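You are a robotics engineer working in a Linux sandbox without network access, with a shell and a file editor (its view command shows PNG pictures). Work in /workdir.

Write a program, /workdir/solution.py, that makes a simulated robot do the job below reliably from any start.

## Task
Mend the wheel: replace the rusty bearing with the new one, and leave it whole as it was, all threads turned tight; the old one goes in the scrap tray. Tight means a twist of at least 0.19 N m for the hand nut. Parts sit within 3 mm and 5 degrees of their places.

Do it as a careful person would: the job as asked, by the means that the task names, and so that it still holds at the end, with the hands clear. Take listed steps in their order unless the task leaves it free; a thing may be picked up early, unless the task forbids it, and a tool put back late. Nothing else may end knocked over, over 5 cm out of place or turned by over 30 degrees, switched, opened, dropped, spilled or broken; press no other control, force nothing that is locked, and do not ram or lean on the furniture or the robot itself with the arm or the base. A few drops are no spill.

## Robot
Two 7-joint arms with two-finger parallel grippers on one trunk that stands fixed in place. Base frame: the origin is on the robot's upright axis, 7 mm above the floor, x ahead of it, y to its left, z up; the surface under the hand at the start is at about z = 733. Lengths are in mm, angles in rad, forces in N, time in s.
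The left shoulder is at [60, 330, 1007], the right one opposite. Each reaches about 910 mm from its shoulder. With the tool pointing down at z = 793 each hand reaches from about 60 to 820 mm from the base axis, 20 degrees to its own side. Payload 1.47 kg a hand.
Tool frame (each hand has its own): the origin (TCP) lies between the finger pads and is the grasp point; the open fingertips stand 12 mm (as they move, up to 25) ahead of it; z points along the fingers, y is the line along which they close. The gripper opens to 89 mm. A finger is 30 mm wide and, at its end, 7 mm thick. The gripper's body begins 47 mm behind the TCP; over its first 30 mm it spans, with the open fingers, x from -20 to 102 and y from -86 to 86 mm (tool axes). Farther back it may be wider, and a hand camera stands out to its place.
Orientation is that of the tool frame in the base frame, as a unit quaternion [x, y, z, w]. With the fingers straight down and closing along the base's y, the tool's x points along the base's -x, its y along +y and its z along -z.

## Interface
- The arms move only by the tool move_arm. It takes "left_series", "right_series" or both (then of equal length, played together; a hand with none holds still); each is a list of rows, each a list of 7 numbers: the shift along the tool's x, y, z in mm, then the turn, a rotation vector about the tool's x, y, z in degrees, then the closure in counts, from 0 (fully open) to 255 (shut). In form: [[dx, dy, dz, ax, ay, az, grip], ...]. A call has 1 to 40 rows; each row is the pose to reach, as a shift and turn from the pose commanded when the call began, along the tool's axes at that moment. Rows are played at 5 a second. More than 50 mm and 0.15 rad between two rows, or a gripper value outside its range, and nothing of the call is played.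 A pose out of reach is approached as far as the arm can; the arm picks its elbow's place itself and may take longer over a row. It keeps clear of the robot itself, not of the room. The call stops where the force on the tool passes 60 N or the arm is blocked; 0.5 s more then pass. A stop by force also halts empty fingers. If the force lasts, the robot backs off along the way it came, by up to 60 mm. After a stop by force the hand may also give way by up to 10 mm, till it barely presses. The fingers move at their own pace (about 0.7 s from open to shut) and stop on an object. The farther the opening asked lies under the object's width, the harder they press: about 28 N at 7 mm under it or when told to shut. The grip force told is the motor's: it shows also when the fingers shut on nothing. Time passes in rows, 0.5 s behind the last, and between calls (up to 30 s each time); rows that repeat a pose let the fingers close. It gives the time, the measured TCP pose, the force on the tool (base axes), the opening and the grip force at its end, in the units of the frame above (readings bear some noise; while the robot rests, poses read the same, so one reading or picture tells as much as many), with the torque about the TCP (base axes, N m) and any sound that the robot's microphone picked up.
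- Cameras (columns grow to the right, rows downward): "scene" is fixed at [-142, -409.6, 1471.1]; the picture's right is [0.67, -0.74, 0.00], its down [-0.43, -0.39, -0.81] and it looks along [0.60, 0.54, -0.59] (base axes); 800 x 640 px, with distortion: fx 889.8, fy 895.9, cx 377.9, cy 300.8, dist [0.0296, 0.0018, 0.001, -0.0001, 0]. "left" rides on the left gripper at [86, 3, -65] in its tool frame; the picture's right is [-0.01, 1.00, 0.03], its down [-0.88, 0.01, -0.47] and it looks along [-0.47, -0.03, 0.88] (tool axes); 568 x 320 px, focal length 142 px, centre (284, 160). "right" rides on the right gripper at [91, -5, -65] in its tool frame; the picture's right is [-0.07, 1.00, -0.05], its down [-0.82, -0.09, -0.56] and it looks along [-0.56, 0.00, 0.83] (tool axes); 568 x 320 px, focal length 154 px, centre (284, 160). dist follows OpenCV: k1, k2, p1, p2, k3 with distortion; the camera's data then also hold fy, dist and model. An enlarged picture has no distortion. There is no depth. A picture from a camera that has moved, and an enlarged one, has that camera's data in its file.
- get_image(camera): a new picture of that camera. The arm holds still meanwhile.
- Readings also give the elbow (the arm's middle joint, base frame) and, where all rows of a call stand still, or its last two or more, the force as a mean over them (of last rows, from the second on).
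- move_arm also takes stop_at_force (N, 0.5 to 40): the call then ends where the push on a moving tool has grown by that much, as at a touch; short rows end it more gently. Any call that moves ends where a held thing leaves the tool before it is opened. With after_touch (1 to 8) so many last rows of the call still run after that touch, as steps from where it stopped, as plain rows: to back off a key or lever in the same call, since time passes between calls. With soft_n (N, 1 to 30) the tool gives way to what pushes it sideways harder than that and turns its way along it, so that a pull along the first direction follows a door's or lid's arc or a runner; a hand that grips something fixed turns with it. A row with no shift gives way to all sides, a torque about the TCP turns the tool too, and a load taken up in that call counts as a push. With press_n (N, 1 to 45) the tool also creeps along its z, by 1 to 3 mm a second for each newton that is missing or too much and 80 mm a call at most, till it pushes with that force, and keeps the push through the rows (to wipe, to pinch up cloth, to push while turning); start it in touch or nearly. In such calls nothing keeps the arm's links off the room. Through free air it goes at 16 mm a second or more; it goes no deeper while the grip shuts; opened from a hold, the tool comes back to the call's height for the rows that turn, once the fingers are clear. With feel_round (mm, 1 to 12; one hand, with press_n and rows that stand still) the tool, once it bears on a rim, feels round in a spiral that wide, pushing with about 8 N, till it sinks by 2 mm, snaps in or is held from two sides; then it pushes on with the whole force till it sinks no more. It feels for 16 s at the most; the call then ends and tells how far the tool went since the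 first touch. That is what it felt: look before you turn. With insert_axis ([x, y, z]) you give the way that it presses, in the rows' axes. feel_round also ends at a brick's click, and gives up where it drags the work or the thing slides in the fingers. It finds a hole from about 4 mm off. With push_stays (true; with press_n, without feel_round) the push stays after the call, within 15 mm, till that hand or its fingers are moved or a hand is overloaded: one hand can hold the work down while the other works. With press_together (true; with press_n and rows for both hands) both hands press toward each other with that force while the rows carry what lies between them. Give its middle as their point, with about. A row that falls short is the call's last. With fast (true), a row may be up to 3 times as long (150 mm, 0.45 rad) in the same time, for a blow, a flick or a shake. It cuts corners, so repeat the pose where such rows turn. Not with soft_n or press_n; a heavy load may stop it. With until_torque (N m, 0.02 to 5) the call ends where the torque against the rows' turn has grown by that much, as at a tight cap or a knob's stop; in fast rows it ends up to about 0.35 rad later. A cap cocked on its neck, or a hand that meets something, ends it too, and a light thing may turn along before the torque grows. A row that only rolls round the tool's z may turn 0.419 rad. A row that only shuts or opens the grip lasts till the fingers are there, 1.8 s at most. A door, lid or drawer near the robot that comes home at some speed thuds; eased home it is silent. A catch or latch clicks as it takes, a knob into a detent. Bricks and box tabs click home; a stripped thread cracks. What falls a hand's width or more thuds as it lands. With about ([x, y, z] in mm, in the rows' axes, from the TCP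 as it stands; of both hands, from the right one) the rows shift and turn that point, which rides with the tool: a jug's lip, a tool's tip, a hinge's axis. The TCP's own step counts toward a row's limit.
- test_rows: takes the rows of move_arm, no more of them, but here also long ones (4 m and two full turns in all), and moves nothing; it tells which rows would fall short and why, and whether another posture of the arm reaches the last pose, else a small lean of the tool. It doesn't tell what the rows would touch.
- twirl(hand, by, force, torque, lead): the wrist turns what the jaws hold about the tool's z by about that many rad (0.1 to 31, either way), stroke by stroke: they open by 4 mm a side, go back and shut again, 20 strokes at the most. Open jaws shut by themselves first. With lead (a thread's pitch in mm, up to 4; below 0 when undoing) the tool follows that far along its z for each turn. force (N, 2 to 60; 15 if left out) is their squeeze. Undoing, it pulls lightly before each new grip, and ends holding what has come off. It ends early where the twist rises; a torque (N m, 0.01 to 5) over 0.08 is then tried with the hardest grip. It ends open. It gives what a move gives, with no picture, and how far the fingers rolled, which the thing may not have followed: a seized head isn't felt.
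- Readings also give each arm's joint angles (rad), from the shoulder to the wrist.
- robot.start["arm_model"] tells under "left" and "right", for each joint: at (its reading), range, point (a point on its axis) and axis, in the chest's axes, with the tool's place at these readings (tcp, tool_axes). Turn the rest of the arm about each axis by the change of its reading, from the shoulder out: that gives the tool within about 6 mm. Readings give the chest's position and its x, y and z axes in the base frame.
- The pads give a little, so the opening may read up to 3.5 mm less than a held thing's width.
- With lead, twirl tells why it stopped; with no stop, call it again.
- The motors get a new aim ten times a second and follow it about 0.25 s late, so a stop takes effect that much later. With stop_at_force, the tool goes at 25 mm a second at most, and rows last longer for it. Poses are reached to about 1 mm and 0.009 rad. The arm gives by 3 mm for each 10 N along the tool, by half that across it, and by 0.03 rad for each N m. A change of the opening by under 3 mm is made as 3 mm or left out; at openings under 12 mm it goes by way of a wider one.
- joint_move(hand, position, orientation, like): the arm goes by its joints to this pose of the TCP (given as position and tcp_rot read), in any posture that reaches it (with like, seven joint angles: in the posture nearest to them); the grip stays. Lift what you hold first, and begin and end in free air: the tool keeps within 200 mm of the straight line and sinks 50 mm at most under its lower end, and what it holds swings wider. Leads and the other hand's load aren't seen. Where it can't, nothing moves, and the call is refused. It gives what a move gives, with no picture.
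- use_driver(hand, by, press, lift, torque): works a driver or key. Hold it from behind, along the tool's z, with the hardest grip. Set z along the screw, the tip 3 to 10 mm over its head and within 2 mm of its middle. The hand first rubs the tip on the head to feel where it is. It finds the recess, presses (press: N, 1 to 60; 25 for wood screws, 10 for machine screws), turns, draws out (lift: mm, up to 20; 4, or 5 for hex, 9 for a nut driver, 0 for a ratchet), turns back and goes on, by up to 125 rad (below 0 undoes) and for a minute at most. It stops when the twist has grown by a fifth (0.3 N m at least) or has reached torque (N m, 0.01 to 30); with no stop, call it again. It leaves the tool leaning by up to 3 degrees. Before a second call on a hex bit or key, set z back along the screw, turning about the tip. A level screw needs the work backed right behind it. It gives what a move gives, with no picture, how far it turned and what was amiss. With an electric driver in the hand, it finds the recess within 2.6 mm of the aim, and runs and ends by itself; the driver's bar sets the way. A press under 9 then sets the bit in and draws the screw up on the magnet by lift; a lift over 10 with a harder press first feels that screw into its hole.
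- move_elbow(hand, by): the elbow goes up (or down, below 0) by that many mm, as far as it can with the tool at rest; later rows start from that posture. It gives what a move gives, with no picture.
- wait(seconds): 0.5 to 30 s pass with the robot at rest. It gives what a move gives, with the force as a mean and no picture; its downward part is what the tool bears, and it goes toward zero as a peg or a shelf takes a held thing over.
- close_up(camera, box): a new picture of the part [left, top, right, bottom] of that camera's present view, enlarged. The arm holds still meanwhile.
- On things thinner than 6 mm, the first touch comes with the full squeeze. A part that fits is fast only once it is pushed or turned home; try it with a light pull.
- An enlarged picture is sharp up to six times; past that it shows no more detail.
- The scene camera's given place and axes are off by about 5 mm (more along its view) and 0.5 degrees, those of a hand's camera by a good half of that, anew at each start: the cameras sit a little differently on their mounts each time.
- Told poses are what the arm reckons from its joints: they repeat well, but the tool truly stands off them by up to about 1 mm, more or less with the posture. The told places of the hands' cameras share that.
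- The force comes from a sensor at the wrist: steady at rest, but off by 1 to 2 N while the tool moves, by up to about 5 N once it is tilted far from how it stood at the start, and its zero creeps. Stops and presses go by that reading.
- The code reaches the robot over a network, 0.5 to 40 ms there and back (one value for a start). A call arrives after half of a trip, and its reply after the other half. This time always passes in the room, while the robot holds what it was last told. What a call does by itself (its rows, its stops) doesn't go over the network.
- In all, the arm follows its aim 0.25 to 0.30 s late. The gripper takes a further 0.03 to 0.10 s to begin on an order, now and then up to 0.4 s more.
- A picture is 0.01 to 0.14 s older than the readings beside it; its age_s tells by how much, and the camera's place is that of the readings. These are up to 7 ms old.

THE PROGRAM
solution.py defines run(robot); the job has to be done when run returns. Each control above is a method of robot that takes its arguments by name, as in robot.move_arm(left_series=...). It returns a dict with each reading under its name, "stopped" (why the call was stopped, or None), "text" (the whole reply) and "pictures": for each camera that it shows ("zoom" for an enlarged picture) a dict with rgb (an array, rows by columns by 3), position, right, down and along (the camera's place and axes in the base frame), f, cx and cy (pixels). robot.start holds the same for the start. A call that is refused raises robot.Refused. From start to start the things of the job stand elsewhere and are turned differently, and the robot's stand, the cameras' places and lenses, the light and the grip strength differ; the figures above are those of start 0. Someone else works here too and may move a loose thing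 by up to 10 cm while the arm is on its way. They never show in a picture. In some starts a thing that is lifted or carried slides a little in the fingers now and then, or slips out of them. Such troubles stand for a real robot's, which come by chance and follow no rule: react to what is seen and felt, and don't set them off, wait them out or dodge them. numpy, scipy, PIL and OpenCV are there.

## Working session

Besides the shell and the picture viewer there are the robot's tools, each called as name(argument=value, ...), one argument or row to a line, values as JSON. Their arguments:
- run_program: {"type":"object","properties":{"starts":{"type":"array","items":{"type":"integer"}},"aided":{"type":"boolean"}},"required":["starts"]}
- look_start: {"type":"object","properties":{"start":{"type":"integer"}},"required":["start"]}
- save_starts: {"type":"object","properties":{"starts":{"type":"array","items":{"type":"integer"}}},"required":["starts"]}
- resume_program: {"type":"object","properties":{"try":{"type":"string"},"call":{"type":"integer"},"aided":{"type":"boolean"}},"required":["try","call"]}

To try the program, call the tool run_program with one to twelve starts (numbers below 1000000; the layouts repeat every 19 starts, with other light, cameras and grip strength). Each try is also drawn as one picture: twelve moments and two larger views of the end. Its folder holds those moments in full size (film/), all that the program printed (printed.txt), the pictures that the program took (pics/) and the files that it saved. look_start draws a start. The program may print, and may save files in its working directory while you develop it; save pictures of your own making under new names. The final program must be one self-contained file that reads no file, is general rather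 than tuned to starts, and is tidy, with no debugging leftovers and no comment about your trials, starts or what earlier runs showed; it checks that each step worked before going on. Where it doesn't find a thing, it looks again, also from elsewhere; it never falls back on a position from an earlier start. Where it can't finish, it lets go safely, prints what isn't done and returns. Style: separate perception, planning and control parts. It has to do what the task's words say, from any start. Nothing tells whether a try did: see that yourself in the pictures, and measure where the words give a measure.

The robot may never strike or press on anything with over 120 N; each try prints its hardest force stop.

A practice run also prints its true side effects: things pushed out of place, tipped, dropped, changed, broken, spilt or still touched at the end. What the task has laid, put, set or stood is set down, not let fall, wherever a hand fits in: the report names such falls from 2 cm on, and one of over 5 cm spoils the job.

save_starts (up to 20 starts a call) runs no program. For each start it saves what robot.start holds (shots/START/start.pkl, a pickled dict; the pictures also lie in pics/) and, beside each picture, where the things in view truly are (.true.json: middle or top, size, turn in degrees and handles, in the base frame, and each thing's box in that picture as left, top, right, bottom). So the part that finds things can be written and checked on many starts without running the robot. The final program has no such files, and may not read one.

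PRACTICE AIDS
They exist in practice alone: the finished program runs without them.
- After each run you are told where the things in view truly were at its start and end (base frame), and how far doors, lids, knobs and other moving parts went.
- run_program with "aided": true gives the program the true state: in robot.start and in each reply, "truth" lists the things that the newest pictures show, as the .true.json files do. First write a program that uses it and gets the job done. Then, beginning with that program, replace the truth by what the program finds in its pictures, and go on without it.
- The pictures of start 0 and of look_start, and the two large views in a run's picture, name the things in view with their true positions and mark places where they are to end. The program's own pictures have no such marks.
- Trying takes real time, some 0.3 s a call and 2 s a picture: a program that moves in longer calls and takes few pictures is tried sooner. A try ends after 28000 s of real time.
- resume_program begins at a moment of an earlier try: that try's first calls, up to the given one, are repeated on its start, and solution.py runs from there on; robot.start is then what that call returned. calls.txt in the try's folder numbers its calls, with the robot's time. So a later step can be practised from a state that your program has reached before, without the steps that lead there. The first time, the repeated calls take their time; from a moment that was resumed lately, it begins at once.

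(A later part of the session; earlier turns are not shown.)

View /workdir/pics/b.png

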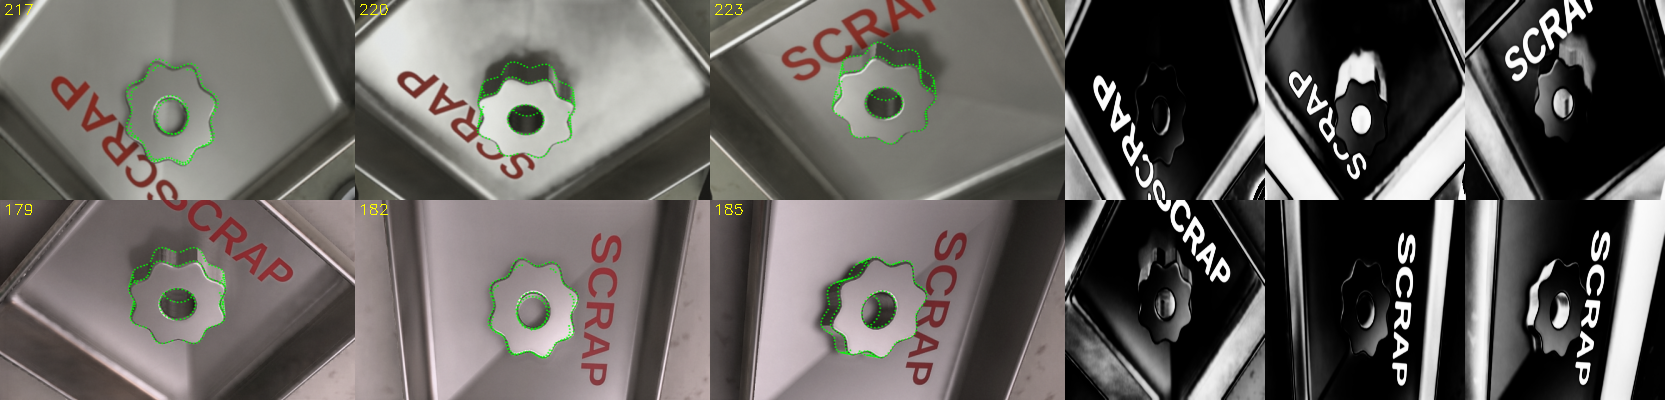

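```bash
cd /workdir && ls && wc -l src/*.py && cat build.sh && cat src/21_site.py
```

```text
__pycache__
build.sh
dev
ev.sh
f.sh
lg.sh
pics
runs
sg.sh
shots
solution.py
src
start0
tools_list.py
tr.sh
    78 src/00_head.py
   189 src/10_shapes.py
   317 src/11_view.py
   175 src/12_bench.py
    86 src/20_planning.py
   409 src/21_site.py
   157 src/30_control.py
   185 src/31_hand.py
   693 src/40_job.py
  2289 total
#!/bin/bash
# build.sh [run call] : development build ; build.sh final : clean build
cd /workdir
if [ "$1" = final ]; then cat src/*.py | grep -v '^ *dbg(' > solution.py; python -m py_compile solution.py; exit; fi
cat src/*.py dev/shim.py > solution.py
if [ -n "$1" ]; then python -c "
import base64,zlib
print('RESUME=($2,',repr(base64.b64encode(zlib.compress(open('runs/$1/state_$2.pkl','rb').read())).decode()),')')" >> solution.py; else echo 'RESUME=None' >> solution.py; fi
[ -n "$3" ] && cat $3 >> solution.py
python -m py_compile solution.py
def upward(tilt):
    """The upward direction in the frame of a tool at this tilt."""
    return Pose(UP, 0, tilt).frame.R[2]


@dataclass(frozen=True)
class Hold:
    """How a part sits in the fingers, and what that grip is good for.

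    foot is the middle of its underside in the tool's frame, tilt the tool's tilt for setting it down,
    play by how much more than the part's width the fingers open, and sag how far it may have slid down.
    regrip lists the turns from this grip's heading at which there must be room for taking the part again.
    """
    use: str
    foot: np.ndarray
    tilt: float
    width: float
    play: float = 14.0
    sag: float = 9.0
    regrip: tuple = ()

    @staticmethod
    def by_tips(use, width, tips, tilt=0.0):
        """The hold that has the fingers' lowest point at this height over the part's underside."""
        return Hold(use, np.array([-15.0 * np.sign(tilt), 0, tip_reach(width)]) - tips * upward(tilt), tilt, width)

    def pose(self, spot, heading):
        return Pose(spot - Pose(spot, heading, self.tilt).frame.R @ self.foot, heading, self.tilt)


# Width, fingertip height and tilt of each grip. The lower bearing is taken aslant, so that the
# axle's tip passes in front of the palm. The last two leave the lower end free for the other hand.
GRIPS = {"cap": (26, 3.5, 0), "nut": (37, 3, 0), "washer": (51.5, -1, 0), "upper bearing": (43.7, 12.7, 0),
         "wheel": (49.6, 33, 0), "spacer": (28, 15.5, 0), "lower bearing": (43.7, -2, 40),
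         "bearing's body": (34.8, 11, 0), "cap's rim": (26, 13.5, 0)}
# Radius, lower end and upper end of the wall by which a fallen part can be gripped.
WALLS = {CAP: (13, 0, 16), NUT: (19, 0, 13), WASHER: (25.8, 0, 4), BEARING: (21.9, 0, 9), SPACER: (14, 0, 29.6),
         WHEEL: (24.8, 29, 52)}


def gripper_points(opening):
    """Points on the outside of the gripper, in its own frame."""
    half, tip = opening / 2, tip_reach(opening)
    rings = [((-15, -7, 0, 7, 15), (half, half + 7), (tip,)), ((-15, 0, 15), (half, half + 7), (tip - 12,)),
             ((-15, 15), (half, half + 13), (tip - 25, tip - 40)), ((-14, 14), (half + 25,), (tip - 48,)),
             ((-20, 20), (10, 35, 62 + 0.27 * opening), (-47, -77)), ((70, 90, 110), (7, 22), (-50, -80)),
             ((-70,), (10, 30), (-100,)), ((-45, 45), (8, 25), (-130, -180, -230)), ((-9, 0, 9), (2,), (-47,))]
    return np.array([(x, side * y, z) for ring in rings for x, y, z in itertools.product(*ring) for side in (-1, 1)])


@dataclass(eq=False)
class Part:
    """A part of the wheel, where it was last seen or put, and the grips and looks that have failed to find it."""
    name: str
    seen: Sighting
    missed: list = field(default_factory=list)
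    not_at: list = field(default_factory=list)
    awkward: bool = False

    @property
    def hull(self):
        return self.seen.frame.outer(self.seen.shape.hull * self.seen.scale)

    @property
    def radius(self):
        return flat_distance(self.hull, self.seen.middle).max()

    @property
    def height(self):
        return np.ptp(self.hull[:, 2])

    @property
    def foot(self):
        return np.array([*self.seen.middle[:2], self.hull[:, 2].min()])

    @property
    def flipped(self):
        return self.seen.axis[2] < 0 and self.seen.shape in (CAP, BEARING)

    def times_not_at(self, point):
        return sum(np.linalg.norm(point - spot) < 15 for spot in self.not_at)

    def distrust(self, pose):
        return 10 * sum(np.trace(pose.frame.R @ other.frame.R.T) > 2.8 for other in self.missed)


class Obstacles:
    """What the hand must keep off. Posts are upright cylinders: x, y, top and radius.

    The stack counts with its true shape, and so do the parts that lie against the one that is to be taken.
    """
    LEAFLET_LEAN = np.radians(15)

    def __init__(self, site, but=None, near=None):
        def nearby(posts):
            posts = np.reshape(posts, (-1, 4))
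            return posts if near is None else posts[flat_distance(posts, near) - posts[:, 3] < 160]

        self.foot, self.leaflet = site.stack.frame.p, site.bench.sides[-1]
        self.stack = built_up(tuple(site.mounted))
        others = [part for part in site.loose if part is not but]
        close = [part for part in others if but and flat_distance(part.foot, but.foot) < part.radius + but.radius + 10]
        self.solids = [replace(site.stack, shape=self.stack)] + [part.seen for part in close]
        plate = site.on_axle(11) + lattice([side[0] for side in site.bench.sides[:2]], 42, 14) * site.scale
        rim = site.tray.frame.outer(np.clip(TRAY.points * 1.25, -0.5, 0.5) * site.tray.scale)
        axle = [(*site.on_axle(AXLE.height), 18)] if near is None or flat_distance(near, self.foot) > 32 else []
        self.known = nearby(axle + [(*point, 8) for point in plate] + [(*point, 3) for point in rim] + [
            (*(part.foot + part.height * UP), part.radius) for part in others if part not in close])
        self.unknown = nearby([(*point[:2], site.bench.z + 34, 0) for point in site.clutter])

    @staticmethod
    def _gap_to_posts(points, posts):
        beside = flat_distance(points[:, None], posts) - posts[:, 3]
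        return np.maximum(beside, points[:, 2:] - posts[:, 2]).min(initial=99)

    def gap(self, points):
        """The least gap between these points and the stack, the leaflet and the other known things."""
        offsets, (normal, distance) = points - self.foot, self.leaflet
        leaflet = (distance - offsets @ normal) * np.cos(self.LEAFLET_LEAN) + offsets[:, 2] * np.sin(self.LEAFLET_LEAN)
        return min(self._gap_to_posts(points, self.known), leaflet.min(), *(each.gap(points) for each in self.solids))

    def doubt(self, points):
        """Grows from 0 to 10 as the points come near places that may be covered."""
        return 6 - np.clip(self._gap_to_posts(points, self.unknown), -8, 12) / 2


class Site:
    """All that is known of the bench: what is on the axle, what lies about, and where there is room."""

    def __init__(self, bench, stack):
        self.bench, self.stack = bench, stack
        self.mounted = {name: Part(name, self.seated(seat)) for name, seat in SEATS.items()}
        self.loose = []
        self.tray = None
        self.clutter = np.zeros((0, 3))

    @property
    def scale(self):
        return self.stack.scale

    @property
    def girth(self):
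        return built_up(tuple(self.mounted)).radius * self.scale

    @property
    def tray_floor(self):
        return self.tray.frame.p - (TRAY_HEIGHT - TRAY_FLOOR) * UP

    def on_axle(self, height):
        return self.stack.frame.p + height * self.scale * UP

    def seated(self, seat):
        sighting = Sighting(seat.shape, upright(*self.on_axle(seat.foot)), self.scale)
        return sighting.turned([180 * seat.flipped, 0, 0])

    def surfaces(self, but):
        """The surfaces of the bench, the axle and all parts but one."""
        parts = [part.seen for part in (*self.mounted.values(), *self.loose) if part is not but]
        return [quads(self.bench.cells[::6, ::6] - 2 * UP)] + [
            thing.frame.outer(faces * self.scale)
            for thing in (replace(self.stack, shape=AXLE), *parts) for faces in thing.shape.surfaces]

    def hold_for(self, use, on_bench):
        width, tips, tilt = GRIPS[use]
        return Hold.by_tips(use, width * self.scale, (max(tips, 0.4) if on_bench else tips) * self.scale, tilt)

    def depth_in_tray(self, points):
        return self.tray.scale / 2 - np.abs(self.tray.frame.inner(points)[..., :2]).max(axis=-1)

    def over_floor(self, points):
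        """How far the lowest of these points is over the bench, or over the tray's floor."""
        return (points[..., 2] - np.where(self.depth_in_tray(points) > 0, self.tray_floor[2], self.bench.z)).min()

    def lies_in_tray(self, part):
        return self.depth_in_tray(part.foot) > 10 and part.foot[2] < self.tray_floor[2] + 8

    def lies_under_wheel(self, part):
        return ("wheel" in self.mounted and part.foot[2] < self.on_axle(20)[2]
                and flat_distance(part.foot, self.stack.frame.p) < self.girth + 20)

    def stands_free(self, part):
        """Whether a part stands on one end on the open bench."""
        return (abs(part.seen.axis[2]) > 0.99 and abs(part.foot[2] - self.bench.z) < 3 and len(part.missed) < 2
                and not part.awkward and self.depth_in_tray(part.foot) < 0
                and flat_distance(part.foot, self.stack.frame.p) > max(self.girth, 50) + 30)

    def keep_clutter(self, points):
        """Note those of these covered places that no known thing accounts for."""
        unknown = (flat_distance(points, self.stack.frame.p) > 55) & (self.depth_in_tray(points) < -14)
        for part in self.loose:
            unknown &= flat_distance(points, part.foot) > part.radius + 16
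        self.clutter = points[unknown]

    def hiding_places(self):
        """Points near which a lost part may lie: unexplained patches, the stack, the tray and the parked wheel."""
        places, points = [], self.clutter
        while len(points):
            crowd = (flat_distance(points[:, None], points) < 20).sum(axis=1)
            if crowd.max() < 10:
                break
            places.append(points[crowd.argmax()] + 11 * UP)
            points = points[flat_distance(points, places[-1]) > 32]
        ring = unit(lattice(FLAT, 1, 1))
        places += list(self.on_axle(16) + 48 * ring)
        places += list(self.tray_floor + 11 * UP + 34 * ring[::2] @ self.tray.frame.R.T)
        places += [self.on_axle(height) for height in range(55, 156, 20)]
        if "wheel" in self.mounted:
            places += list(self.on_axle(99) + 48 * ring)
        for part in self.loose:
            if part.seen.shape is WHEEL:
                places += list(part.foot + 44 * UP + 48 * ring)
        return places

    def best_pose(self, reach, hold, spot, headings=None, part=None):
        """The pose for a hold at a spot that leaves the hand the most room."""
        obstacles = Obstacles(self, part, spot)
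        middle = reach.easy_heading(spot, hold.tilt)
        headings = middle + wrap(np.arange(0, 360, 10) if headings is None else headings - middle)
        shell = gripper_points(hold.width + hold.play)
        options = []
        for heading in headings:
            pose = hold.pose(spot, heading)
            poses = [pose] + [Pose(pose.p, middle + wrap(heading + swing - middle)) for swing in hold.regrip]
            if not all(map(reach.allows, poses)):
                continue
            way_down = np.vstack([each.frame.outer(shell) + rise * UP for each in poses for rise in (0, 25, 50)])
            room = min(obstacles.gap(way_down), 18)
            if room > 0:
                strain = max(abs(each.heading - middle) for each in poses) / (30 if hold.tilt > 30 else 65)
                options.append((room - strain - obstacles.doubt(way_down) - (part.distrust(pose) if part else 0), pose))
        if not options:
            raise Trouble("there is no room for the hand")
        return max(options, key=lambda option: option[0])[1]

    def has_room(self, reach, hold, spot, headings=None, part=None):
        try:
            self.best_pose(reach, hold, spot, headings, part)
        except Trouble:
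            return False
        return True

    def viewpoints(self, reach, part):
        """Three poses from which the hand's camera sees a part past the stack, from sides well apart."""
        obstacles, middle = Obstacles(self), part.seen.middle
        marks = (part.hull[::7] - self.stack.frame.p) / self.scale
        options = []
        for swing, ahead, aside in itertools.product((-100, -50, 0, 50, 100), (-90, -30, 20), (-70, 0, 70)):
            heading = reach.outward(middle) + swing
            pose = Pose(middle + turn(heading * UP) @ [ahead, aside, 75], heading, 10)
            while obstacles.gap(pose.frame.outer(gripper_points(FULL_OPENING))) < 15 and pose.p[2] < self.bench.z + 230:
                pose = pose.shifted(10 * UP)
            if flat_distance(pose.p, self.stack.frame.p) < 130:
                pose = pose.at_height(max(pose.p[2], self.bench.z + 180))
            eye = pose.frame.outer([88, 0, -65])
            if reach.spare(pose) > 5 and pose.p[2] < self.bench.z + 230:
                shown = obstacles.stack.shows(marks, (eye - self.stack.frame.p) / self.scale).mean()
                cost = abs(swing) / 1500 + (aside != 0) * (ahead + 100) / 400
                options.append((shown - cost, unit(eye - middle), pose))
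        if not options:
            raise Trouble(f"the {part.name} lies out of reach")
        chosen = []
        for _ in range(3):
            chosen.append(max(options, key=lambda option: option[0] + min(
                [0.6] + [np.linalg.norm(option[1] - other[1]) for other in chosen])))
        return sorted((option[2] for option in chosen), key=lambda pose: pose.heading)

    def free_spot(self, radius, users, reserved=()):
        """A roomy place on the bench that suits all these pairs of arm and hold. reserved are posts to be kept free."""
        spots = self.bench.cells[::4, ::4].reshape(-1, 3)
        spots = spots[(self.bench.depth_inside(spots) > max(55, radius + 5)) & (self.depth_in_tray(spots) < 0)]
        obstacles = Obstacles(self)
        posts = np.vstack([obstacles.known, obstacles.unknown, (*self.on_axle(0), self.girth), *reserved])
        room = (flat_distance(spots[:, None], posts) - posts[:, 3]).min(axis=1) - radius
        merit = np.minimum(room, 38) + 0.15 * np.minimum(self.bench.depth_inside(spots) - radius, 80)
        merit -= 0.12 * np.max([reach.stretch(spots) for reach, _ in users], axis=0)
        order = np.argsort(0.04 * flat_distance(spots, self.stack.frame.p) - merit)
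        for spot in spots[order[room[order] > 3]]:
            if (all(reach.allows(hold.pose(spot, reach.easy_heading(spot, hold.tilt)), 12) for reach, hold in users)
                    and all(self.has_room(*user, spot) for user in users)):
                return spot
        raise Trouble("there is no free place on the bench")

    def tray_spot(self, reach, hold):
        """The place nearest the tray's middle at which this arm can set a bearing down, or None."""
        shifts = sorted(lattice(self.tray.frame.R.T[:2], 20, 10), key=np.linalg.norm)
        return next((spot for spot in self.tray_floor + shifts if self.has_room(reach, hold, spot)), None)

    def way_out(self, reach, pose, shell):
        """The pose near this one to which a tool with these outer points gets, and from which it rises, most freely."""
        obstacles, points = Obstacles(self, near=pose.p), pose.frame.outer(shell)

        def room(way):
            shifts = [share * way for share in (0.2, 0.4, 0.7)] + [way + rise * UP for rise in (0, 20, 40, 60)]
            return sum(np.sqrt(np.clip(obstacles.gap(points + shift), 0, 9)) for shift in shifts) + way[2] / 40

        ways = [40 * unit(aside + rise * UP) for aside in unit(lattice(FLAT, 1, 1)) for rise in (0.1, 1, 4)]
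        return pose.shifted(max(ways, key=lambda way: room(way) + min(reach.spare(pose.shifted(way)), 8) / 8))

    def way_into_open(self, part):
        """The level shift that brings a part farthest from the things beside it."""
        obstacles, points = Obstacles(self, part, part.foot), part.hull[::5]
        return max(28 * unit(lattice(FLAT, 2, 1)),
                   key=lambda way: sum(obstacles.gap(points + share * way) for share in (0.2, 0.5, 1)))

    def _clear_height(self, obstacles, pose, shell):
        """How high a tool with these outer points must be to pass over all things at this place."""
        points = pose.at_height(0).frame.outer(shell)
        for height in self.bench.z + 58 - points[:, 2].min() + np.arange(0, 300, 3.0):
            if all(obstacles.gap(points + (height + rise) * UP) > 12 for rise in (0, 30, 60)):
                return height
        raise Trouble("there is no clear way")

    def route(self, start, goal, shell):
        """Poses that lead up from start, in an arch over all things and down to goal."""
        if flat_distance(start.p, goal.p) < 8 and start.angle_to(goal) < 8:
            return [goal]
        obstacles, poses = Obstacles(self), [start] + start.steps_to(goal, 15, 10)
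        heights = ndimage.maximum_filter1d([self._clear_height(obstacles, pose, shell) for pose in poses], 5)
        heights[[0, -1]] = np.maximum(heights[[0, -1]], [start.p[2], goal.p[2]])
        corners = [0]
        while corners[-1] < len(poses) - 1:
            last = corners[-1]
            ahead = range(len(poses) - 1, last, -1)
            corners.append(max(ahead, key=lambda i: round((heights[i] - heights[last]) / (i - last), 1)))
        return [poses[i].at_height(heights[i]) for i in corners] + [goal]


class Rescue:
    """Grips for a part that lies in any way, each with the tilt at which it is then set down.

    A part that is let go with less than most_lean is taken to right itself.
    """
    TILTS = (-20, 0, 22, 45, 60)
    LEAST_TILT, MOST_TILT = -22.0, 52.0
    PLAY = 9.0
    WAY_IN = ((30, 75), (30, 50), (30, 25), (30, 0), (15, 0), (0, 0))  # back along the fingers, and up

    def __init__(self, site, reach, part, most_lean):
        self.site, self.reach, self.part, self.seen, self.most_lean = site, reach, part, part.seen, most_lean
        self.obstacles = Obstacles(site, part, part.seen.middle)
        self.hull = part.hull - part.seen.middle
        radius, low, high = np.array(WALLS[self.seen.shape]) * site.scale
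        self.diameter = 2 * radius
        self.wall = self.seen.frame.outer(np.linspace(low, high, 20)[:, None] * UP) - self.seen.middle
        self.wall_length = high - low

    def best(self):
        """The pose for gripping and the hold, or None if the fingers cannot get at the part."""
        attitudes = [(Pose(self.seen.middle, heading, tilt), width)
                     for heading, width in self._ways() for tilt in self.TILTS]
        options = [option for attitude, width in attitudes if self.reach.allows(attitude.backed(20), 8)
                   for option in self._grips(attitude, width)]
        return max(options, key=lambda option: option[0])[1:] if options else None

    def _ways(self):
        """Headings at which the pads meet the part's wall or else its ends, with its width there."""
        middle = self.reach.outward(self.seen.middle)
        along, upright_share = bearing_of(self.seen.axis), abs(self.seen.axis[2])
        swings = range(0, 360, 20) if upright_share > 0.95 else (0, 12, -12, 180, 168, 192)
        ways = [(along + swing, self.diameter) for swing in swings]
        if upright_share < 0.6:
            ways += [(along + swing, self.seen.shape.height * self.seen.scale) for swing in (-90, 90)]
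        return [(middle + wrap(heading - middle), width) for heading, width in ways]

    def _grips(self, attitude, width):
        R = attitude.frame.R
        opening = np.ptp(self.hull @ R[:, 1]) + self.PLAY if self.seen.shape is not WHEEL else width + self.PLAY
        shell = np.vstack([gripper_points(opening), gripper_points(width)[:20]])
        depths = np.arange(14, -10, -2.0) - 18 * (self.seen.shape is WHEEL)
        for aside, depth in itertools.product(range(-12, 13, 4), depths):
            pose = attitude.shifted(-R @ [aside, 0, tip_reach(width) - depth])
            sunk = max(0.4 - self.site.over_floor(pose.frame.outer(shell)), 0)
            pose = pose.shifted(sunk * UP)
            points, middle = pose.frame.outer(shell), pose.frame.inner(self.seen.middle)
            bite = self._bite(R, middle, width)
            if sunk > 7 or bite < min(2.5, self.wall_length / 2) or self.seen.gap(points[:-20]) < 1.5:
                continue
            room = self.obstacles.gap(np.vstack([points - back * R[:, 2] + rise * UP for back, rise in self.WAY_IN]))
            if room > 0.5:
                hold, gain = self._hold(attitude, middle, width, opening)
                cost = self.obstacles.doubt(points) / 2 + (abs(attitude.tilt) + abs(aside) / 4) / 20 + (sunk > 0)
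                yield 1.5 * min(bite, 8) + 2 * min(room, 4) + gain - cost - self.part.distrust(pose), pose, hold

    def _bite(self, R, middle, width):
        """How much of the part lies between the pads."""
        def depth_in_pad(points):
            return np.minimum(15 - np.abs(points[..., 0]), tip_reach(width) - points[..., 2])

        if width != self.diameter:
            return depth_in_pad(middle) + 4
        between = np.clip(depth_in_pad(middle + self.wall @ R) / min(2.5, self.wall_length / 4), 0, 1)
        return self.wall_length * between.mean()

    def _hold(self, attitude, middle, width, opening):
        """The hold that sets the part down as nearly upright as can be, and what that is worth."""
        R, shape = attitude.frame.R, self.seen.shape
        ends = [self.seen.axis @ R] + [-self.seen.axis @ R] * bool(shape is not CAP or self.seen.axis[2] < -0.5)
        upright_at = min((np.degrees(np.arctan2(end[0], -end[2])) for end in ends), key=lambda tilt: abs(tilt - 15))
        tilt = np.clip(upright_at, self.LEAST_TILT, self.MOST_TILT)
        rights = width == self.diameter and abs(tilt - upright_at) < self.most_lean
        tilt = tilt if rights else attitude.tilt
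        up = upward(tilt)
        underside = (self.hull @ R @ up).min()
        fall = max(underside - ((gripper_points(width) - middle) @ up).min(), 0)
        regrip = () if rights else (bearing_of(self.seen.axis) - attitude.heading,)
        hold = Hold("rescue", middle + (underside - fall) * up, tilt, width, opening - width, regrip=regrip)
        return hold, rights * (16 - abs(tilt - upright_at) / 6) - fall
```

```bash
cd /workdir && cat src/40_job.py | head -520
```

```text
# ======================================================================================
# The job
# ======================================================================================

class Crew:
    """Both hands at the bench: getting about, and finding out where things are."""
    LOOKOUTS = ((-130, 200, 300), (-20, 215, 270), (-220, 150, 240))

    def __init__(self, robot):
        self.link = Link(robot)
        self.hands = [Hand(self.link, name) for name in ("left", "right")]
        self.site = self.worker = None
        self.surveys = 0
        self.missing = []
        self.tray_checked = False

    def other(self, hand):
        return self.hands[hand is self.hands[0]]

    @staticmethod
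    def spare(hand, spot):
        return hand.reach.spare(Pose(spot + 130 * UP, 0)) - 8

    def hand_for(self, spot, preferred):
        if self.spare(preferred, spot) > 0:
            return preferred
        return max(self.hands, key=lambda hand: self.spare(hand, spot))

    def rest_pose(self, hand):
        spot = np.array([300.0, hand.side * 480, self.site.bench.z + 310])
        return Pose(spot, hand.reach.outward(spot))

    def unwind(self, hand):
        """Bring an arm back into its first posture, from well above the bench."""
        with contextlib.suppress(Trouble):
            self.rest(hand)
        with contextlib.suppress(Trouble):
            if hand.pose.p[2] > self.site.bench.z + 150:
                hand.unwind()

    def rest(self, hand):
        pose = self.rest_pose(hand)
        if np.linalg.norm(hand.pose.p - pose.p) > 10:
            hand.travel(*self.site.route(hand.pose, pose, hand.shell))

    def go(self, hand, goal):
        """Bring a hand to a pose, with the other one out of the way."""
        self.rest(self.other(hand))
        if hand.twisted and not hand.part:
            self.unwind(hand)
        hand.travel(*self.site.route(hand.pose, goal, hand.shell), step=30 if hand.part else 45)
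        hand.check_hold()

    def look_out(self, foot, offset):
        """Put both hands where their cameras overlook the bench, and return what they see."""
        for hand in sorted(self.hands, key=lambda hand: hand.side * hand.pose.p[1]):
            spot = foot + np.multiply(offset, [1, hand.side, 1])
            pose = Pose(spot, hand.reach.outward(spot), 40)
            hand.set_opening(FULL_OPENING)
            if self.site:
                while Obstacles(self.site).gap(pose.frame.outer(hand.shell)) < 25:
                    pose = pose.shifted(-10 * self.site.bench.sides[-1][0])
                hand.travel(*self.site.route(hand.pose, pose, hand.shell))
            else:
                hand.travel(pose)
        return [hand.camera.look() for hand in self.hands]

    def survey(self):
        """Find the wheel, the bench and the tray."""
        cameras = [hand.camera for hand in self.hands]
        views = [camera.look() for camera in (*cameras, Camera(self.link, "scene"))]
        foot = spot_wheel(views)
        self.surveys += 1
        views = self.look_out(foot, self.LOOKOUTS[0 if self.surveys % 2 else 2]) + views
        for camera, *own in zip(cameras, views, views[2:]):
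            camera.mount = mount_from_fingers(camera.finger_views())
            for view in own:
                view.frame = view.told @ camera.mount
        close = [camera.close_up(foot + 90 * UP, 100, view) for camera, view in zip(cameras, views)]
        guesses = [Sighting(WHOLE_STACK, upright(*foot), scale) for scale in (0.9, 0.95, 1.0)]
        stack = scan(close, guesses, lattice(np.eye(3), 30, 3), 1.6)[0]
        stack = refine(close, stack, np.eye(3), resize=True, reaches=(4, 2.5, 1.5, 1.2))
        dbg("far", stack.frame.p, stack.scale, stack.score)
        if stack.score < 0.4:
            raise Trouble("the wheel is not to be seen")
        site = Site(Bench(views, stack.frame.p), stack)
        self.map_bench(site, views)
        self.site, self.worker = site, max(self.hands, key=lambda hand: self.spare(hand, foot))

    def map_bench(self, site, views):
        cells = site.bench.cells[::2, ::2]
        covered = site.bench.covered(views, site.girth)[::2, ::2]
        likely = (ndimage.uniform_filter(covered * 1.0, 22) > 0.2) & (flat_distance(cells, site.stack.frame.p) > 90)
        if not likely.any():
            raise Trouble("the tray is not to be seen")
        tray = spot_tray(views, cells[likely] + TRAY_HEIGHT * UP)
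        if not site.tray or scan(views, [site.tray], lattice(FLAT, 6, 2), 2.2)[0].score < 0.6 * tray.score:
            site.tray = tray
        for part in list(site.loose):
            if covered[flat_distance(cells, part.foot) < part.radius].mean() < 0.15:
                self.note_missing(part)
        site.keep_clutter(cells[covered])
        dbg("map", site.tray.frame.p, site.tray.scale, site.tray.score, [(round(bearing_of(n)), d) for n, d in site.bench.sides])

    def gauge(self):
        """Feel the bench's height, fit the stack and the working camera to each other, then the other camera."""
        site, hand = self.site, self.worker
        hold = Hold.by_tips("feel", 30, 0)
        pose = site.best_pose(hand.reach, hold, site.free_spot(40, [(hand.reach, hold)]))
        hand.set_opening(30)
        self.go(hand, pose.shifted(58 * UP))
        rise = hand.touch_down(pose, doubt=8)
        dbg("bench", site.bench.z, rise)
        if rise > 8:
            site.clutter = np.vstack([site.clutter, pose.at_height(site.bench.z).p])
            raise Trouble("something lies where the bench seemed bare")
        views = []
        for swing in (-110, 110, 0):
            self.hover_over_axle(swing)
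            views.append(hand.camera.close_up(site.on_axle(100), 70))
        stack = refine(views, site.stack, np.eye(3), resize=True, reaches=(3, 1.8))
        stack = replace(stack, frame=upright(*stack.frame.p[:2], site.bench.z + rise))
        hand.camera.mount, site.stack = mount_from_stack(hand.camera.finger_views(), views, stack, hand.camera.mount)
        dbg("stack", site.stack.frame.p, site.stack.scale, site.stack.score)
        site.bench.foot[2] += rise
        site.tray = site.tray.shifted(rise * UP)
        for name, part in site.mounted.items():
            part.seen = site.seated(SEATS[name])
        self.look_out(site.bench.foot, self.LOOKOUTS[0])
        camera = self.other(hand).camera
        views = [camera.close_up(site.on_axle(90), 100)]
        camera.mount = mount_from_stack(camera.finger_views(), views, site.stack, camera.mount)[0]
        dbg("helper", scored(views, site.stack).score, camera.mount.p, Rotation.from_matrix(camera.mount.R).as_rotvec(degrees=True))

    def hover_over_axle(self, swing=0.0):
        spot = self.site.on_axle(0) + 185 * UP
        self.worker.set_opening(FULL_OPENING)
        self.go(self.worker, Pose(spot, self.worker.reach.outward(spot) + swing))

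    def note_missing(self, part):
        if part in self.site.loose:
            self.site.loose.remove(part)
        self.missing.append(part)

    def refute(self, part):
        part.not_at.append(part.seen.middle)
        self.note_missing(part)
        raise Trouble(f"the {part.name} is not where it seemed to be")

    def passes_for(self, part, found, view):
        """Whether a find has the part's colour and is not some other part."""
        site = self.site
        alike = [other.seen.middle for other in (*site.loose, *site.mounted.values())
                 if other is not part and other.seen.shape is not WHEEL
                 and (other in site.loose or other.seen.shape is found.shape)]
        warm = found.shape in (CAP, SPACER) or part.name == "rusty bearing"
        return ((found.warmth(view) > RUSTY) == warm and found.middle[2] > site.bench.z - 2
                and all(np.linalg.norm(middle - found.middle) > 12 for middle in alike))

    def finds(self, part, wides):
        """The best fit of a part at each place where it may lie, and how many times as good as a chance fit that is."""
        site, shape, surfaces = self.site, part.seen.shape, self.site.surfaces(part)
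        places = sorted(site.hiding_places(), key=lambda place: flat_distance(place, part.seen.middle) - place[2] / 10)
        on_bench = [part.seen.middle] + [place for place in places if site.over_floor(place) < 13.5]
        for standing, place in [(True, place) for place in on_bench] + [(False, place) for place in places]:
            views = [hand.camera.close_up(place, shape.radius + 32, wide)
                     for hand, wide in zip(self.hands, wides) if wide.sees(place)]
            for view in views if standing else views[1:]:
                if standing:
                    found = find_standing([view], shape, site.scale, place - site.over_floor(place) * UP, 30)
                else:
                    found = find_fallen([each.expect(surfaces) for each in views], shape, site.scale, place, 24, 4)
                dbg("  cand", standing, place, found.middle, found.axis, round(found.score, 2), round(found.warmth(view), 2))
                if self.passes_for(part, found, view):
                    yield found, found.score / (0.28 if standing else 0.17) * 0.6 ** part.times_not_at(found.middle)

    def search(self, part):
        """Look for a part from one lookout after the other, until it is found."""
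        site, best, best_merit = self.site, None, 1.1
        for offset in self.LOOKOUTS:
            wides = self.look_out(site.bench.foot, offset)
            self.map_bench(site, wides)
            for found, merit in self.finds(part, wides):
                if merit > best_merit:
                    best, best_merit = found, merit
                if merit > 2.1:
                    break
            if best_merit > 1.7:
                break
        if not best:
            raise Trouble(f"the {part.name} is not to be seen")
        dbg("found", part.name, best.middle, best.axis, best.score)
        part.seen, part.missed = best, []
        self.missing.remove(part)
        site.loose.append(part)
        site.keep_clutter(site.clutter)

    def look_at_seat(self, name):
        """See the topmost part on the axle from above. Returns its fit and the view."""
        site, part = self.site, self.site.mounted[name]
        self.hover_over_axle()
        seated = site.seated(SEATS[name])
        view = self.worker.camera.close_up(seated.middle + 4 * UP, seated.shape.radius + 16)
        found = find_on_axle(view, site.stack, name, site.mounted)
        off = found.frame.p - site.on_axle(SEATS[name].foot)
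        dbg("seat", name, off, "lean", round(found.lean, 1), round(found.score, 2), "warmth", round(found.warmth(view), 2))
        if found.score < 0.45:
            self.note_missing(site.mounted.pop(name))
            raise Trouble(f"the {part.name} is not on the axle")
        part.seen = seated.shifted(off).turned(bearing_of(found.frame.R[:, 0]) * UP)
        return found, view

    def look_under_nut(self):
        """See how far the washer is off the axle's line. Each of two views tells the share that lies across it."""
        site, hand, shares = self.site, self.worker, []
        seat = site.on_axle(SEATS["washer"].foot)
        for swing in (0, -90 * hand.side):
            self.hover_over_axle(swing)
            found = find_on_axle(hand.camera.close_up(seat + 4 * UP, 36), site.stack, "washer", site.mounted)
            shares.append((found.frame.p - seat) @ hand.tool.R[:, 1])
        dbg("under nut", np.array(shares))
        return np.hypot(*shares)

    def look_at_standing(self, hand, part, hold):
        """Hover over a loose part and see just where it stands. Returns whether it stands the expected way up."""
        site, flipped = self.site, part.flipped
        spot = np.array([*part.foot[:2], site.tray_floor[2] if site.lies_in_tray(part) else site.bench.z])
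        pose = site.best_pose(hand.reach, hold, spot, part=part)
        hand.set_opening(hold.width + 30)
        self.go(hand, pose.at_height(spot[2] + max(part.height + 50, 82)))
        view = hand.camera.close_up(spot + part.height / 2 * UP, part.radius + 20)
        found = find_standing([view], part.seen.shape, site.scale, spot, 16)
        dbg("standing", part.name, found.middle, found.middle - part.seen.middle, found.axis[2], round(found.score, 2), "warmth", round(found.warmth(view), 2))
        if found.score < 0.3:
            self.refute(part)
        part.seen, part.awkward = found, found.score < (0.8 if found.shape is CAP else 0.52)
        return part.flipped == flipped and not part.awkward

    def look_at_fallen(self, hand, part):
        """See from several sides just how a part lies. Wood looks like brass, so the spacer must always fit well."""
        site, middle, views = self.site, part.seen.middle, []
        hand.set_opening(FULL_OPENING)
        for pose in site.viewpoints(hand.reach, part):
            self.go(hand, pose)
            views.append(hand.camera.close_up(middle, part.seen.shape.radius + 22).expect(site.surfaces(part), 0.4))
        found = find_fallen(views, part.seen.shape, site.scale, middle, 15, 9)
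        dbg("fallen", part.name, found.middle, found.middle - middle, found.axis, round(found.score, 2), len(views))
        if found.score < (0.32 if part.times_not_at(middle) and found.shape is not SPACER else 0.47):
            self.refute(part)
        part.seen = found
        if site.over_floor(part.foot) < 2.5:
            part.seen = found.shifted(-site.over_floor(part.foot) * UP)

    def look_at_tray(self):
        """Make sure of the tray's place from above."""
        site, hand = self.site, self.hand_for(self.site.tray_floor, self.worker)
        heading = hand.reach.outward(site.tray.frame.p)
        hand.set_opening(FULL_OPENING)
        self.go(hand, Pose(site.tray.frame.p + turn(heading * UP) @ [-60, 0, 155], heading, 10))
        view = hand.camera.look()
        places = site.tray.frame.p + lattice(FLAT, 120, 4)
        tray = spot_tray([view], places[flat_distance(places, site.stack.frame.p) > 90])
        dbg("tray", tray.frame.p, tray.frame.p - site.tray.frame.p, tray.scale, tray.score)
        if tray.score < 0.4:
            self.map_bench(site, self.look_out(site.bench.foot, self.LOOKOUTS[0]))
            raise Trouble("the tray is not to be seen")
        site.tray = refine([view], tray, FLAT, [UP], resize=True, reaches=(4, 2))
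        site.keep_clutter(site.clutter)
        self.tray_checked = True


class Job(Crew):
    """The repair, as a series of steps that each start from what is known by then.

    wanted tells which part belongs in each seat, fast how many seats, from the bottom, are done with,
    driven which part was last pressed or screwed home, and tries how often the topmost was checked.
    """
    STEPS, SETBACKS = 150, 25
    PUSH_FITS = {"wheel": 38, "upper bearing": 27, "cap": 0}  # the opening at which the fingertips bear on each

    def __init__(self, robot):
        super().__init__(robot)
        self.new = self.rusty = None
        self.wanted = {}
        self.fast, self.driven = len(SEATS), "cap"
        self.tries = self.rescues = 0

    @property
    def scrapped(self):
        return self.rusty in self.site.loose and self.site.lies_in_tray(self.rusty)

    @property
    def top(self):
        return next(reversed(self.site.mounted))

    @property
    def strays(self):
        return [part for part in self.site.loose
                if not (self.site.stands_free(part) or part is self.rusty and self.scrapped)]

    # ---- on the bench ----

    def pick_up(self, hand, part, use):
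        """Pick up a part that stands on the bench, with the grip for this use if there is room for that."""
        site = self.site
        hold = site.hold_for(use, on_bench=True)
        if site.has_room(hand.reach, hold, part.foot, None, part) and not self.look_at_standing(hand, part, hold):
            return
        headings = bearing_of(part.seen.frame.R[:, 0]) + np.arange(22.5, 360, 45) if use == "nut" else None
        if not site.has_room(hand.reach, hold, part.foot, headings, part):
            part.awkward = True
            return
        pose = site.best_pose(hand.reach, hold, part.foot, headings, part)
        hand.set_opening(hold.width + hold.play)
        hand.travel(pose.at_height(hand.pose.p[2]), pose.at_height(part.foot[2] + max(part.height, 20) + 34), step=20)
        part.missed.append(pose)
        hand.take(part, hold, pose, from_bench=GRIPS[use][1] < 2)
        part.missed, part.not_at, self.rescues = [], [], 0
        site.loose.remove(part)
        hand.lift(30)

    def rescue(self, part):
        """Pick up a part that has fallen or lies awkwardly. The hands take turns at trying."""
        site = self.site
        if len(part.missed) > 4:
            self.refute(part)
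        self.rescues += 1
        hand = self.hand_for(part.foot, self.worker if self.rescues % 3 else self.other(self.worker))
        self.look_at_fallen(hand, part)
        if site.stands_free(part):
            return
        grip = Rescue(site, hand.reach, part, most_lean=40 if self.rescues % 2 else 26).best()
        if not grip:
            return self.take_off(self.top) if site.lies_under_wheel(part) else self.drag(hand, part)
        pose, hold = grip
        dbg("rescue", pose, hold)
        part.missed.append(pose)
        hand.set_opening(hold.width + hold.play)
        self.go(hand, pose.backed(30))
        hand.take(part, hold, pose, from_bench=site.over_floor(pose.frame.outer(gripper_points(hold.width))) < 1)
        part.missed, part.not_at, part.awkward = [], [], False
        site.loose.remove(part)
        on_axle = flat_distance(part.foot, site.stack.frame.p) < 12
        out = pose.at_height(site.bench.z + 200) if on_axle else site.way_out(hand.reach, pose, hand.shell)
        hand.travel(out, stop_at_force=25)

    def drag(self, hand, part):
        """Draw a part that the fingers cannot get round into the open, with their tips on its top."""
        way, hold = self.site.way_into_open(part), replace(Hold.by_tips("drag", 0, part.height), play=0)
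        pose = self.site.best_pose(hand.reach, hold, part.foot + way / 4, part=part)
        dbg("drag", way, pose.p, pose.heading)
        part.missed.append(pose)
        hand.set_opening(0)
        self.go(hand, pose.shifted(30 * UP))
        hand.touch_down(pose)
        hand.wipe(way)
        hand.lift(30)
        part.seen = part.seen.shifted(0.6 * way)

    def set_down(self, hand, spot):
        part, pose = hand.part, self.site.best_pose(hand.reach, hand.hold, spot)
        self.site.clutter = np.vstack([self.site.clutter, spot])
        self.go(hand, pose.shifted(40 * UP))
        dbg("set down", part.name, spot, pose.heading)
        if all(hand.touch_down(pose, force) > hand.hold.sag for force in (3, 6.5)):
            hand.hold = replace(hand.hold, sag=hand.tool.p[2] - pose.p[2] + 3)
            raise Trouble(f"the {part.name} met something on its way down")
        hand.let_go()
        hand.lift(50, step=15)
        if part.seen.lean < 42:
            part.seen = part.seen.turned(unit(np.cross(part.seen.axis * part.seen.axis[2], UP)) * part.seen.lean)
        part.seen = part.seen.shifted(spot - part.foot)
        self.site.loose.append(part)
        self.site.keep_clutter(self.site.clutter)

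    def park(self, hand):
        """Set the held part down where the hand that needs it next can take it."""
        site, part, reserved = self.site, hand.part, []
        if "wheel" in site.mounted and self.rusty is None:
            user = self.worker.reach, site.hold_for("wheel", on_bench=True)
            reserved = [(*site.free_spot(site.girth, [user]), site.girth)]
        use = next((name for name, wanted in self.wanted.items() if wanted is part), "bearing's body")
        taker = self.hand_for(site.tray_floor, hand) if part is self.rusty else self.worker
        users = [(hand.reach, hand.hold), (taker.reach, site.hold_for(use, on_bench=True))]
        self.set_down(hand, site.free_spot(part.seen.shape.radius * site.scale, users, reserved))

    def scrap(self, hand):
        site, hold = self.site, hand.hold
        spot = site.tray_spot(hand.reach, hold) if self.tray_checked else None
        if spot is None:
            return self.park(hand)
        self.tray_checked = False
        self.set_down(hand, spot)
        self.look_at_standing(hand, self.rusty, hold)

    def turn_over(self, giver):
        """Pass a part from hand to hand, which leaves it the other way up."""
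        site, taker, part = self.site, self.other(giver), giver.part
        place, across = np.array([400.0, 0, site.bench.z + 260]), np.array([0.0, giver.side, 0])
        while site.bench.depth_inside(place) < 100 and place[0] < min(site.stack.frame.p[0] - 120, 540):
            place[0] += 10
        self.go(giver, Pose(place + 60 * across, -90 * giver.side))
        giver.travel(Pose(place + 25 * across, -90 * giver.side, 90, 45))
        if part.seen.shape is CAP:
            hold = Hold.by_tips("cap", giver.hold.width, 9.5 * site.scale)
        else:
            hold = site.hold_for("bearing's body" if part.flipped else "upper bearing", on_bench=False)
        facing = Pose(place, -90 * taker.side, 90, 45)
        middle = facing.frame.R @ (hold.foot - [0, 0, part.height / 2])
        pose = replace(facing, p=replace(part.seen, frame=giver.tool @ giver.carried).middle - middle)
        taker.set_opening(FULL_OPENING)
        taker.travel(pose.shifted(-120 * across), pose.shifted(-30 * across))
        giver.check_hold()
        dbg("offered", offered(giver, taker))
        taker.set_opening(hold.width + hold.play)
        if taker.move(pose, stop_at_force=8):
            raise Trouble("the hands met")
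        taker.close_on(hold.width)
        giver.let_go()
        taker.note_hold(part, hold)
        self.part_hands()

    def part_hands(self):
        """Draw back the hands that face each other, and let their fingers point down again."""
        for hand in sorted(self.hands, key=lambda hand: hand.part is not None):
            if hand.pose.tilt > 65 or hand.pose.roll:
                back = hand.pose.shifted([0, (10 if hand.part else 100) * hand.side, 0])
                hand.travel(back, step=20)
                hand.travel(Pose(back.p, hand.reach.outward(back.p)) if hand.part else self.rest_pose(hand))
            if hand.part:
                hand.part.seen = replace(hand.part.seen, frame=hand.tool @ hand.carried)

    # ---- at the axle ----

    def take_from_seat(self, name, swing=0.0):
        """Grip the topmost part on the axle, with the wrist swung about that far round; the nut by its flats."""
        site, hand, part = self.site, self.worker, self.site.mounted[name]
        hold = site.hold_for(name, on_bench=False)
        heading = hand.reach.easy_heading(part.foot, hold.tilt) + swing + (0, 15, -15)[len(part.missed) % 3]
        if name == "nut":
            heading = hand.middle_heading + swing
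            heading += wrap(bearing_of(part.seen.frame.R[:, 0]) + 22.5 - heading, 45)
        pose = hold.pose(part.foot, heading)
        hand.set_opening(hold.width + hold.play)
        hand.travel(pose.at_height(hand.pose.p[2]), pose.at_height(part.foot[2] + part.height + 34), step=20)
        part.missed.append(pose)
        hand.take(part, hold, pose)

    def lift_off(self, name):
        site, hand = self.site, self.worker
        way = site.on_axle(AXLE.height)[2] + 8 - hand.tool.outer(hand.hold.foot)[2]
        if name in ("lower bearing", "spacer"):
            hand.work_free(way)
        else:
            hand.lift(way, step=3 if name == "cap" else 8)
        site.mounted.pop(name).missed = []

    def take_off(self, name):
        hand, part = self.worker, self.site.mounted[name]
        self.fast, self.driven, self.tries = min(self.fast, len(self.site.mounted) - 1), None, 0
        found, view = self.look_at_seat(name)
        if name == "lower bearing" or name == "upper bearing" and found.warmth(view) > RUSTY:
            self.rusty, self.wanted[name], part.name = part, self.new, "rusty bearing"
        self.take_from_seat(name, -hand.STROKE / 2 * (name == "nut"))
        if name == "nut":
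            hand.unscrew()
        self.lift_off(name)

    def look_in_hand(self, hand):
        """Make sure that the held part is still as it was gripped, and allow for its having slid straight down."""
        guess = replace(hand.part.seen, frame=hand.tool @ hand.carried)
        kept, slid = find_in_hand(hand.camera.close_up(guess.middle, guess.shape.radius + 12), guess)
        lean = np.degrees(np.arccos(min(slid.axis @ guess.axis, 1)))
        dbg("held", hand.part.name, round(kept.score, 2), round(slid.score, 2), (slid.middle - guess.middle) @ hand.tool.R, round(lean, 1))
        if slid.score > kept.score + 0.15:
            sunk = guess.middle[2] - slid.middle[2]
            if flat_distance(slid.middle, guess.middle) > 2.5 or lean > 5 or sunk > 6:
                raise Trouble(f"the {hand.part.name} has slid in the fingers")
            hand.hold = replace(hand.hold, foot=hand.hold.foot - max(sunk, 0) * upward(hand.hold.tilt))

    def put_on(self, name):
        """Lower the held part along the axle until it bears."""
        site, hand, seat = self.site, self.worker, SEATS[name]
        over = site.on_axle(AXLE.height) + 8 * UP
        self.go(hand, hand.hold.pose(over, hand.reach.easy_heading(over, hand.hold.tilt)))
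        if name == "nut":
            hand.travel(hand.hold.pose(over, hand.middle_heading + hand.STROKE / 2))
        hand.hold = replace(hand.hold, use="again")
        self.look_in_hand(hand)
        site.mounted[name], self.driven, self.tries, self.link.snaps = hand.part, None, 0, 0
        first_touch = hand.hold.pose(site.on_axle(seat.foot + (11 if name == "nut" else 0)), hand.pose.heading)
        for attempt in range(5):
            if attempt:
                hand.feel_in()
            rise = hand.touch_down(hand.pose.at_height(first_touch.p[2]), force=5)
            dbg("put on", name, rise)
            if rise < 4:
                return self.drive_home(name)
        self.lift_off(name)
        raise Trouble(f"the {hand.part.name} does not go down to its seat")

    def drive_home(self, name):
        site, hand = self.site, self.worker
        home = hand.hold.pose(site.on_axle(SEATS[name].foot), hand.pose.heading)
        self.driven = None
        if name == "nut":
            hand.screw_on(home)
        elif name in self.PUSH_FITS:
            hand.press(30, home.p[2] - 1)
        self.driven = name if name != "cap" or self.link.snaps else None
        hand.let_go()
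        hand.lift(site.bench.z + 185 - hand.pose.p[2], step=15)

    def slacken_nut(self):
        self.take_from_seat("nut", -Hand.STROKE / 2)
        self.driven = None
        self.worker.turn_back()
        self.worker.let_go()
        self.worker.lift(30)
```

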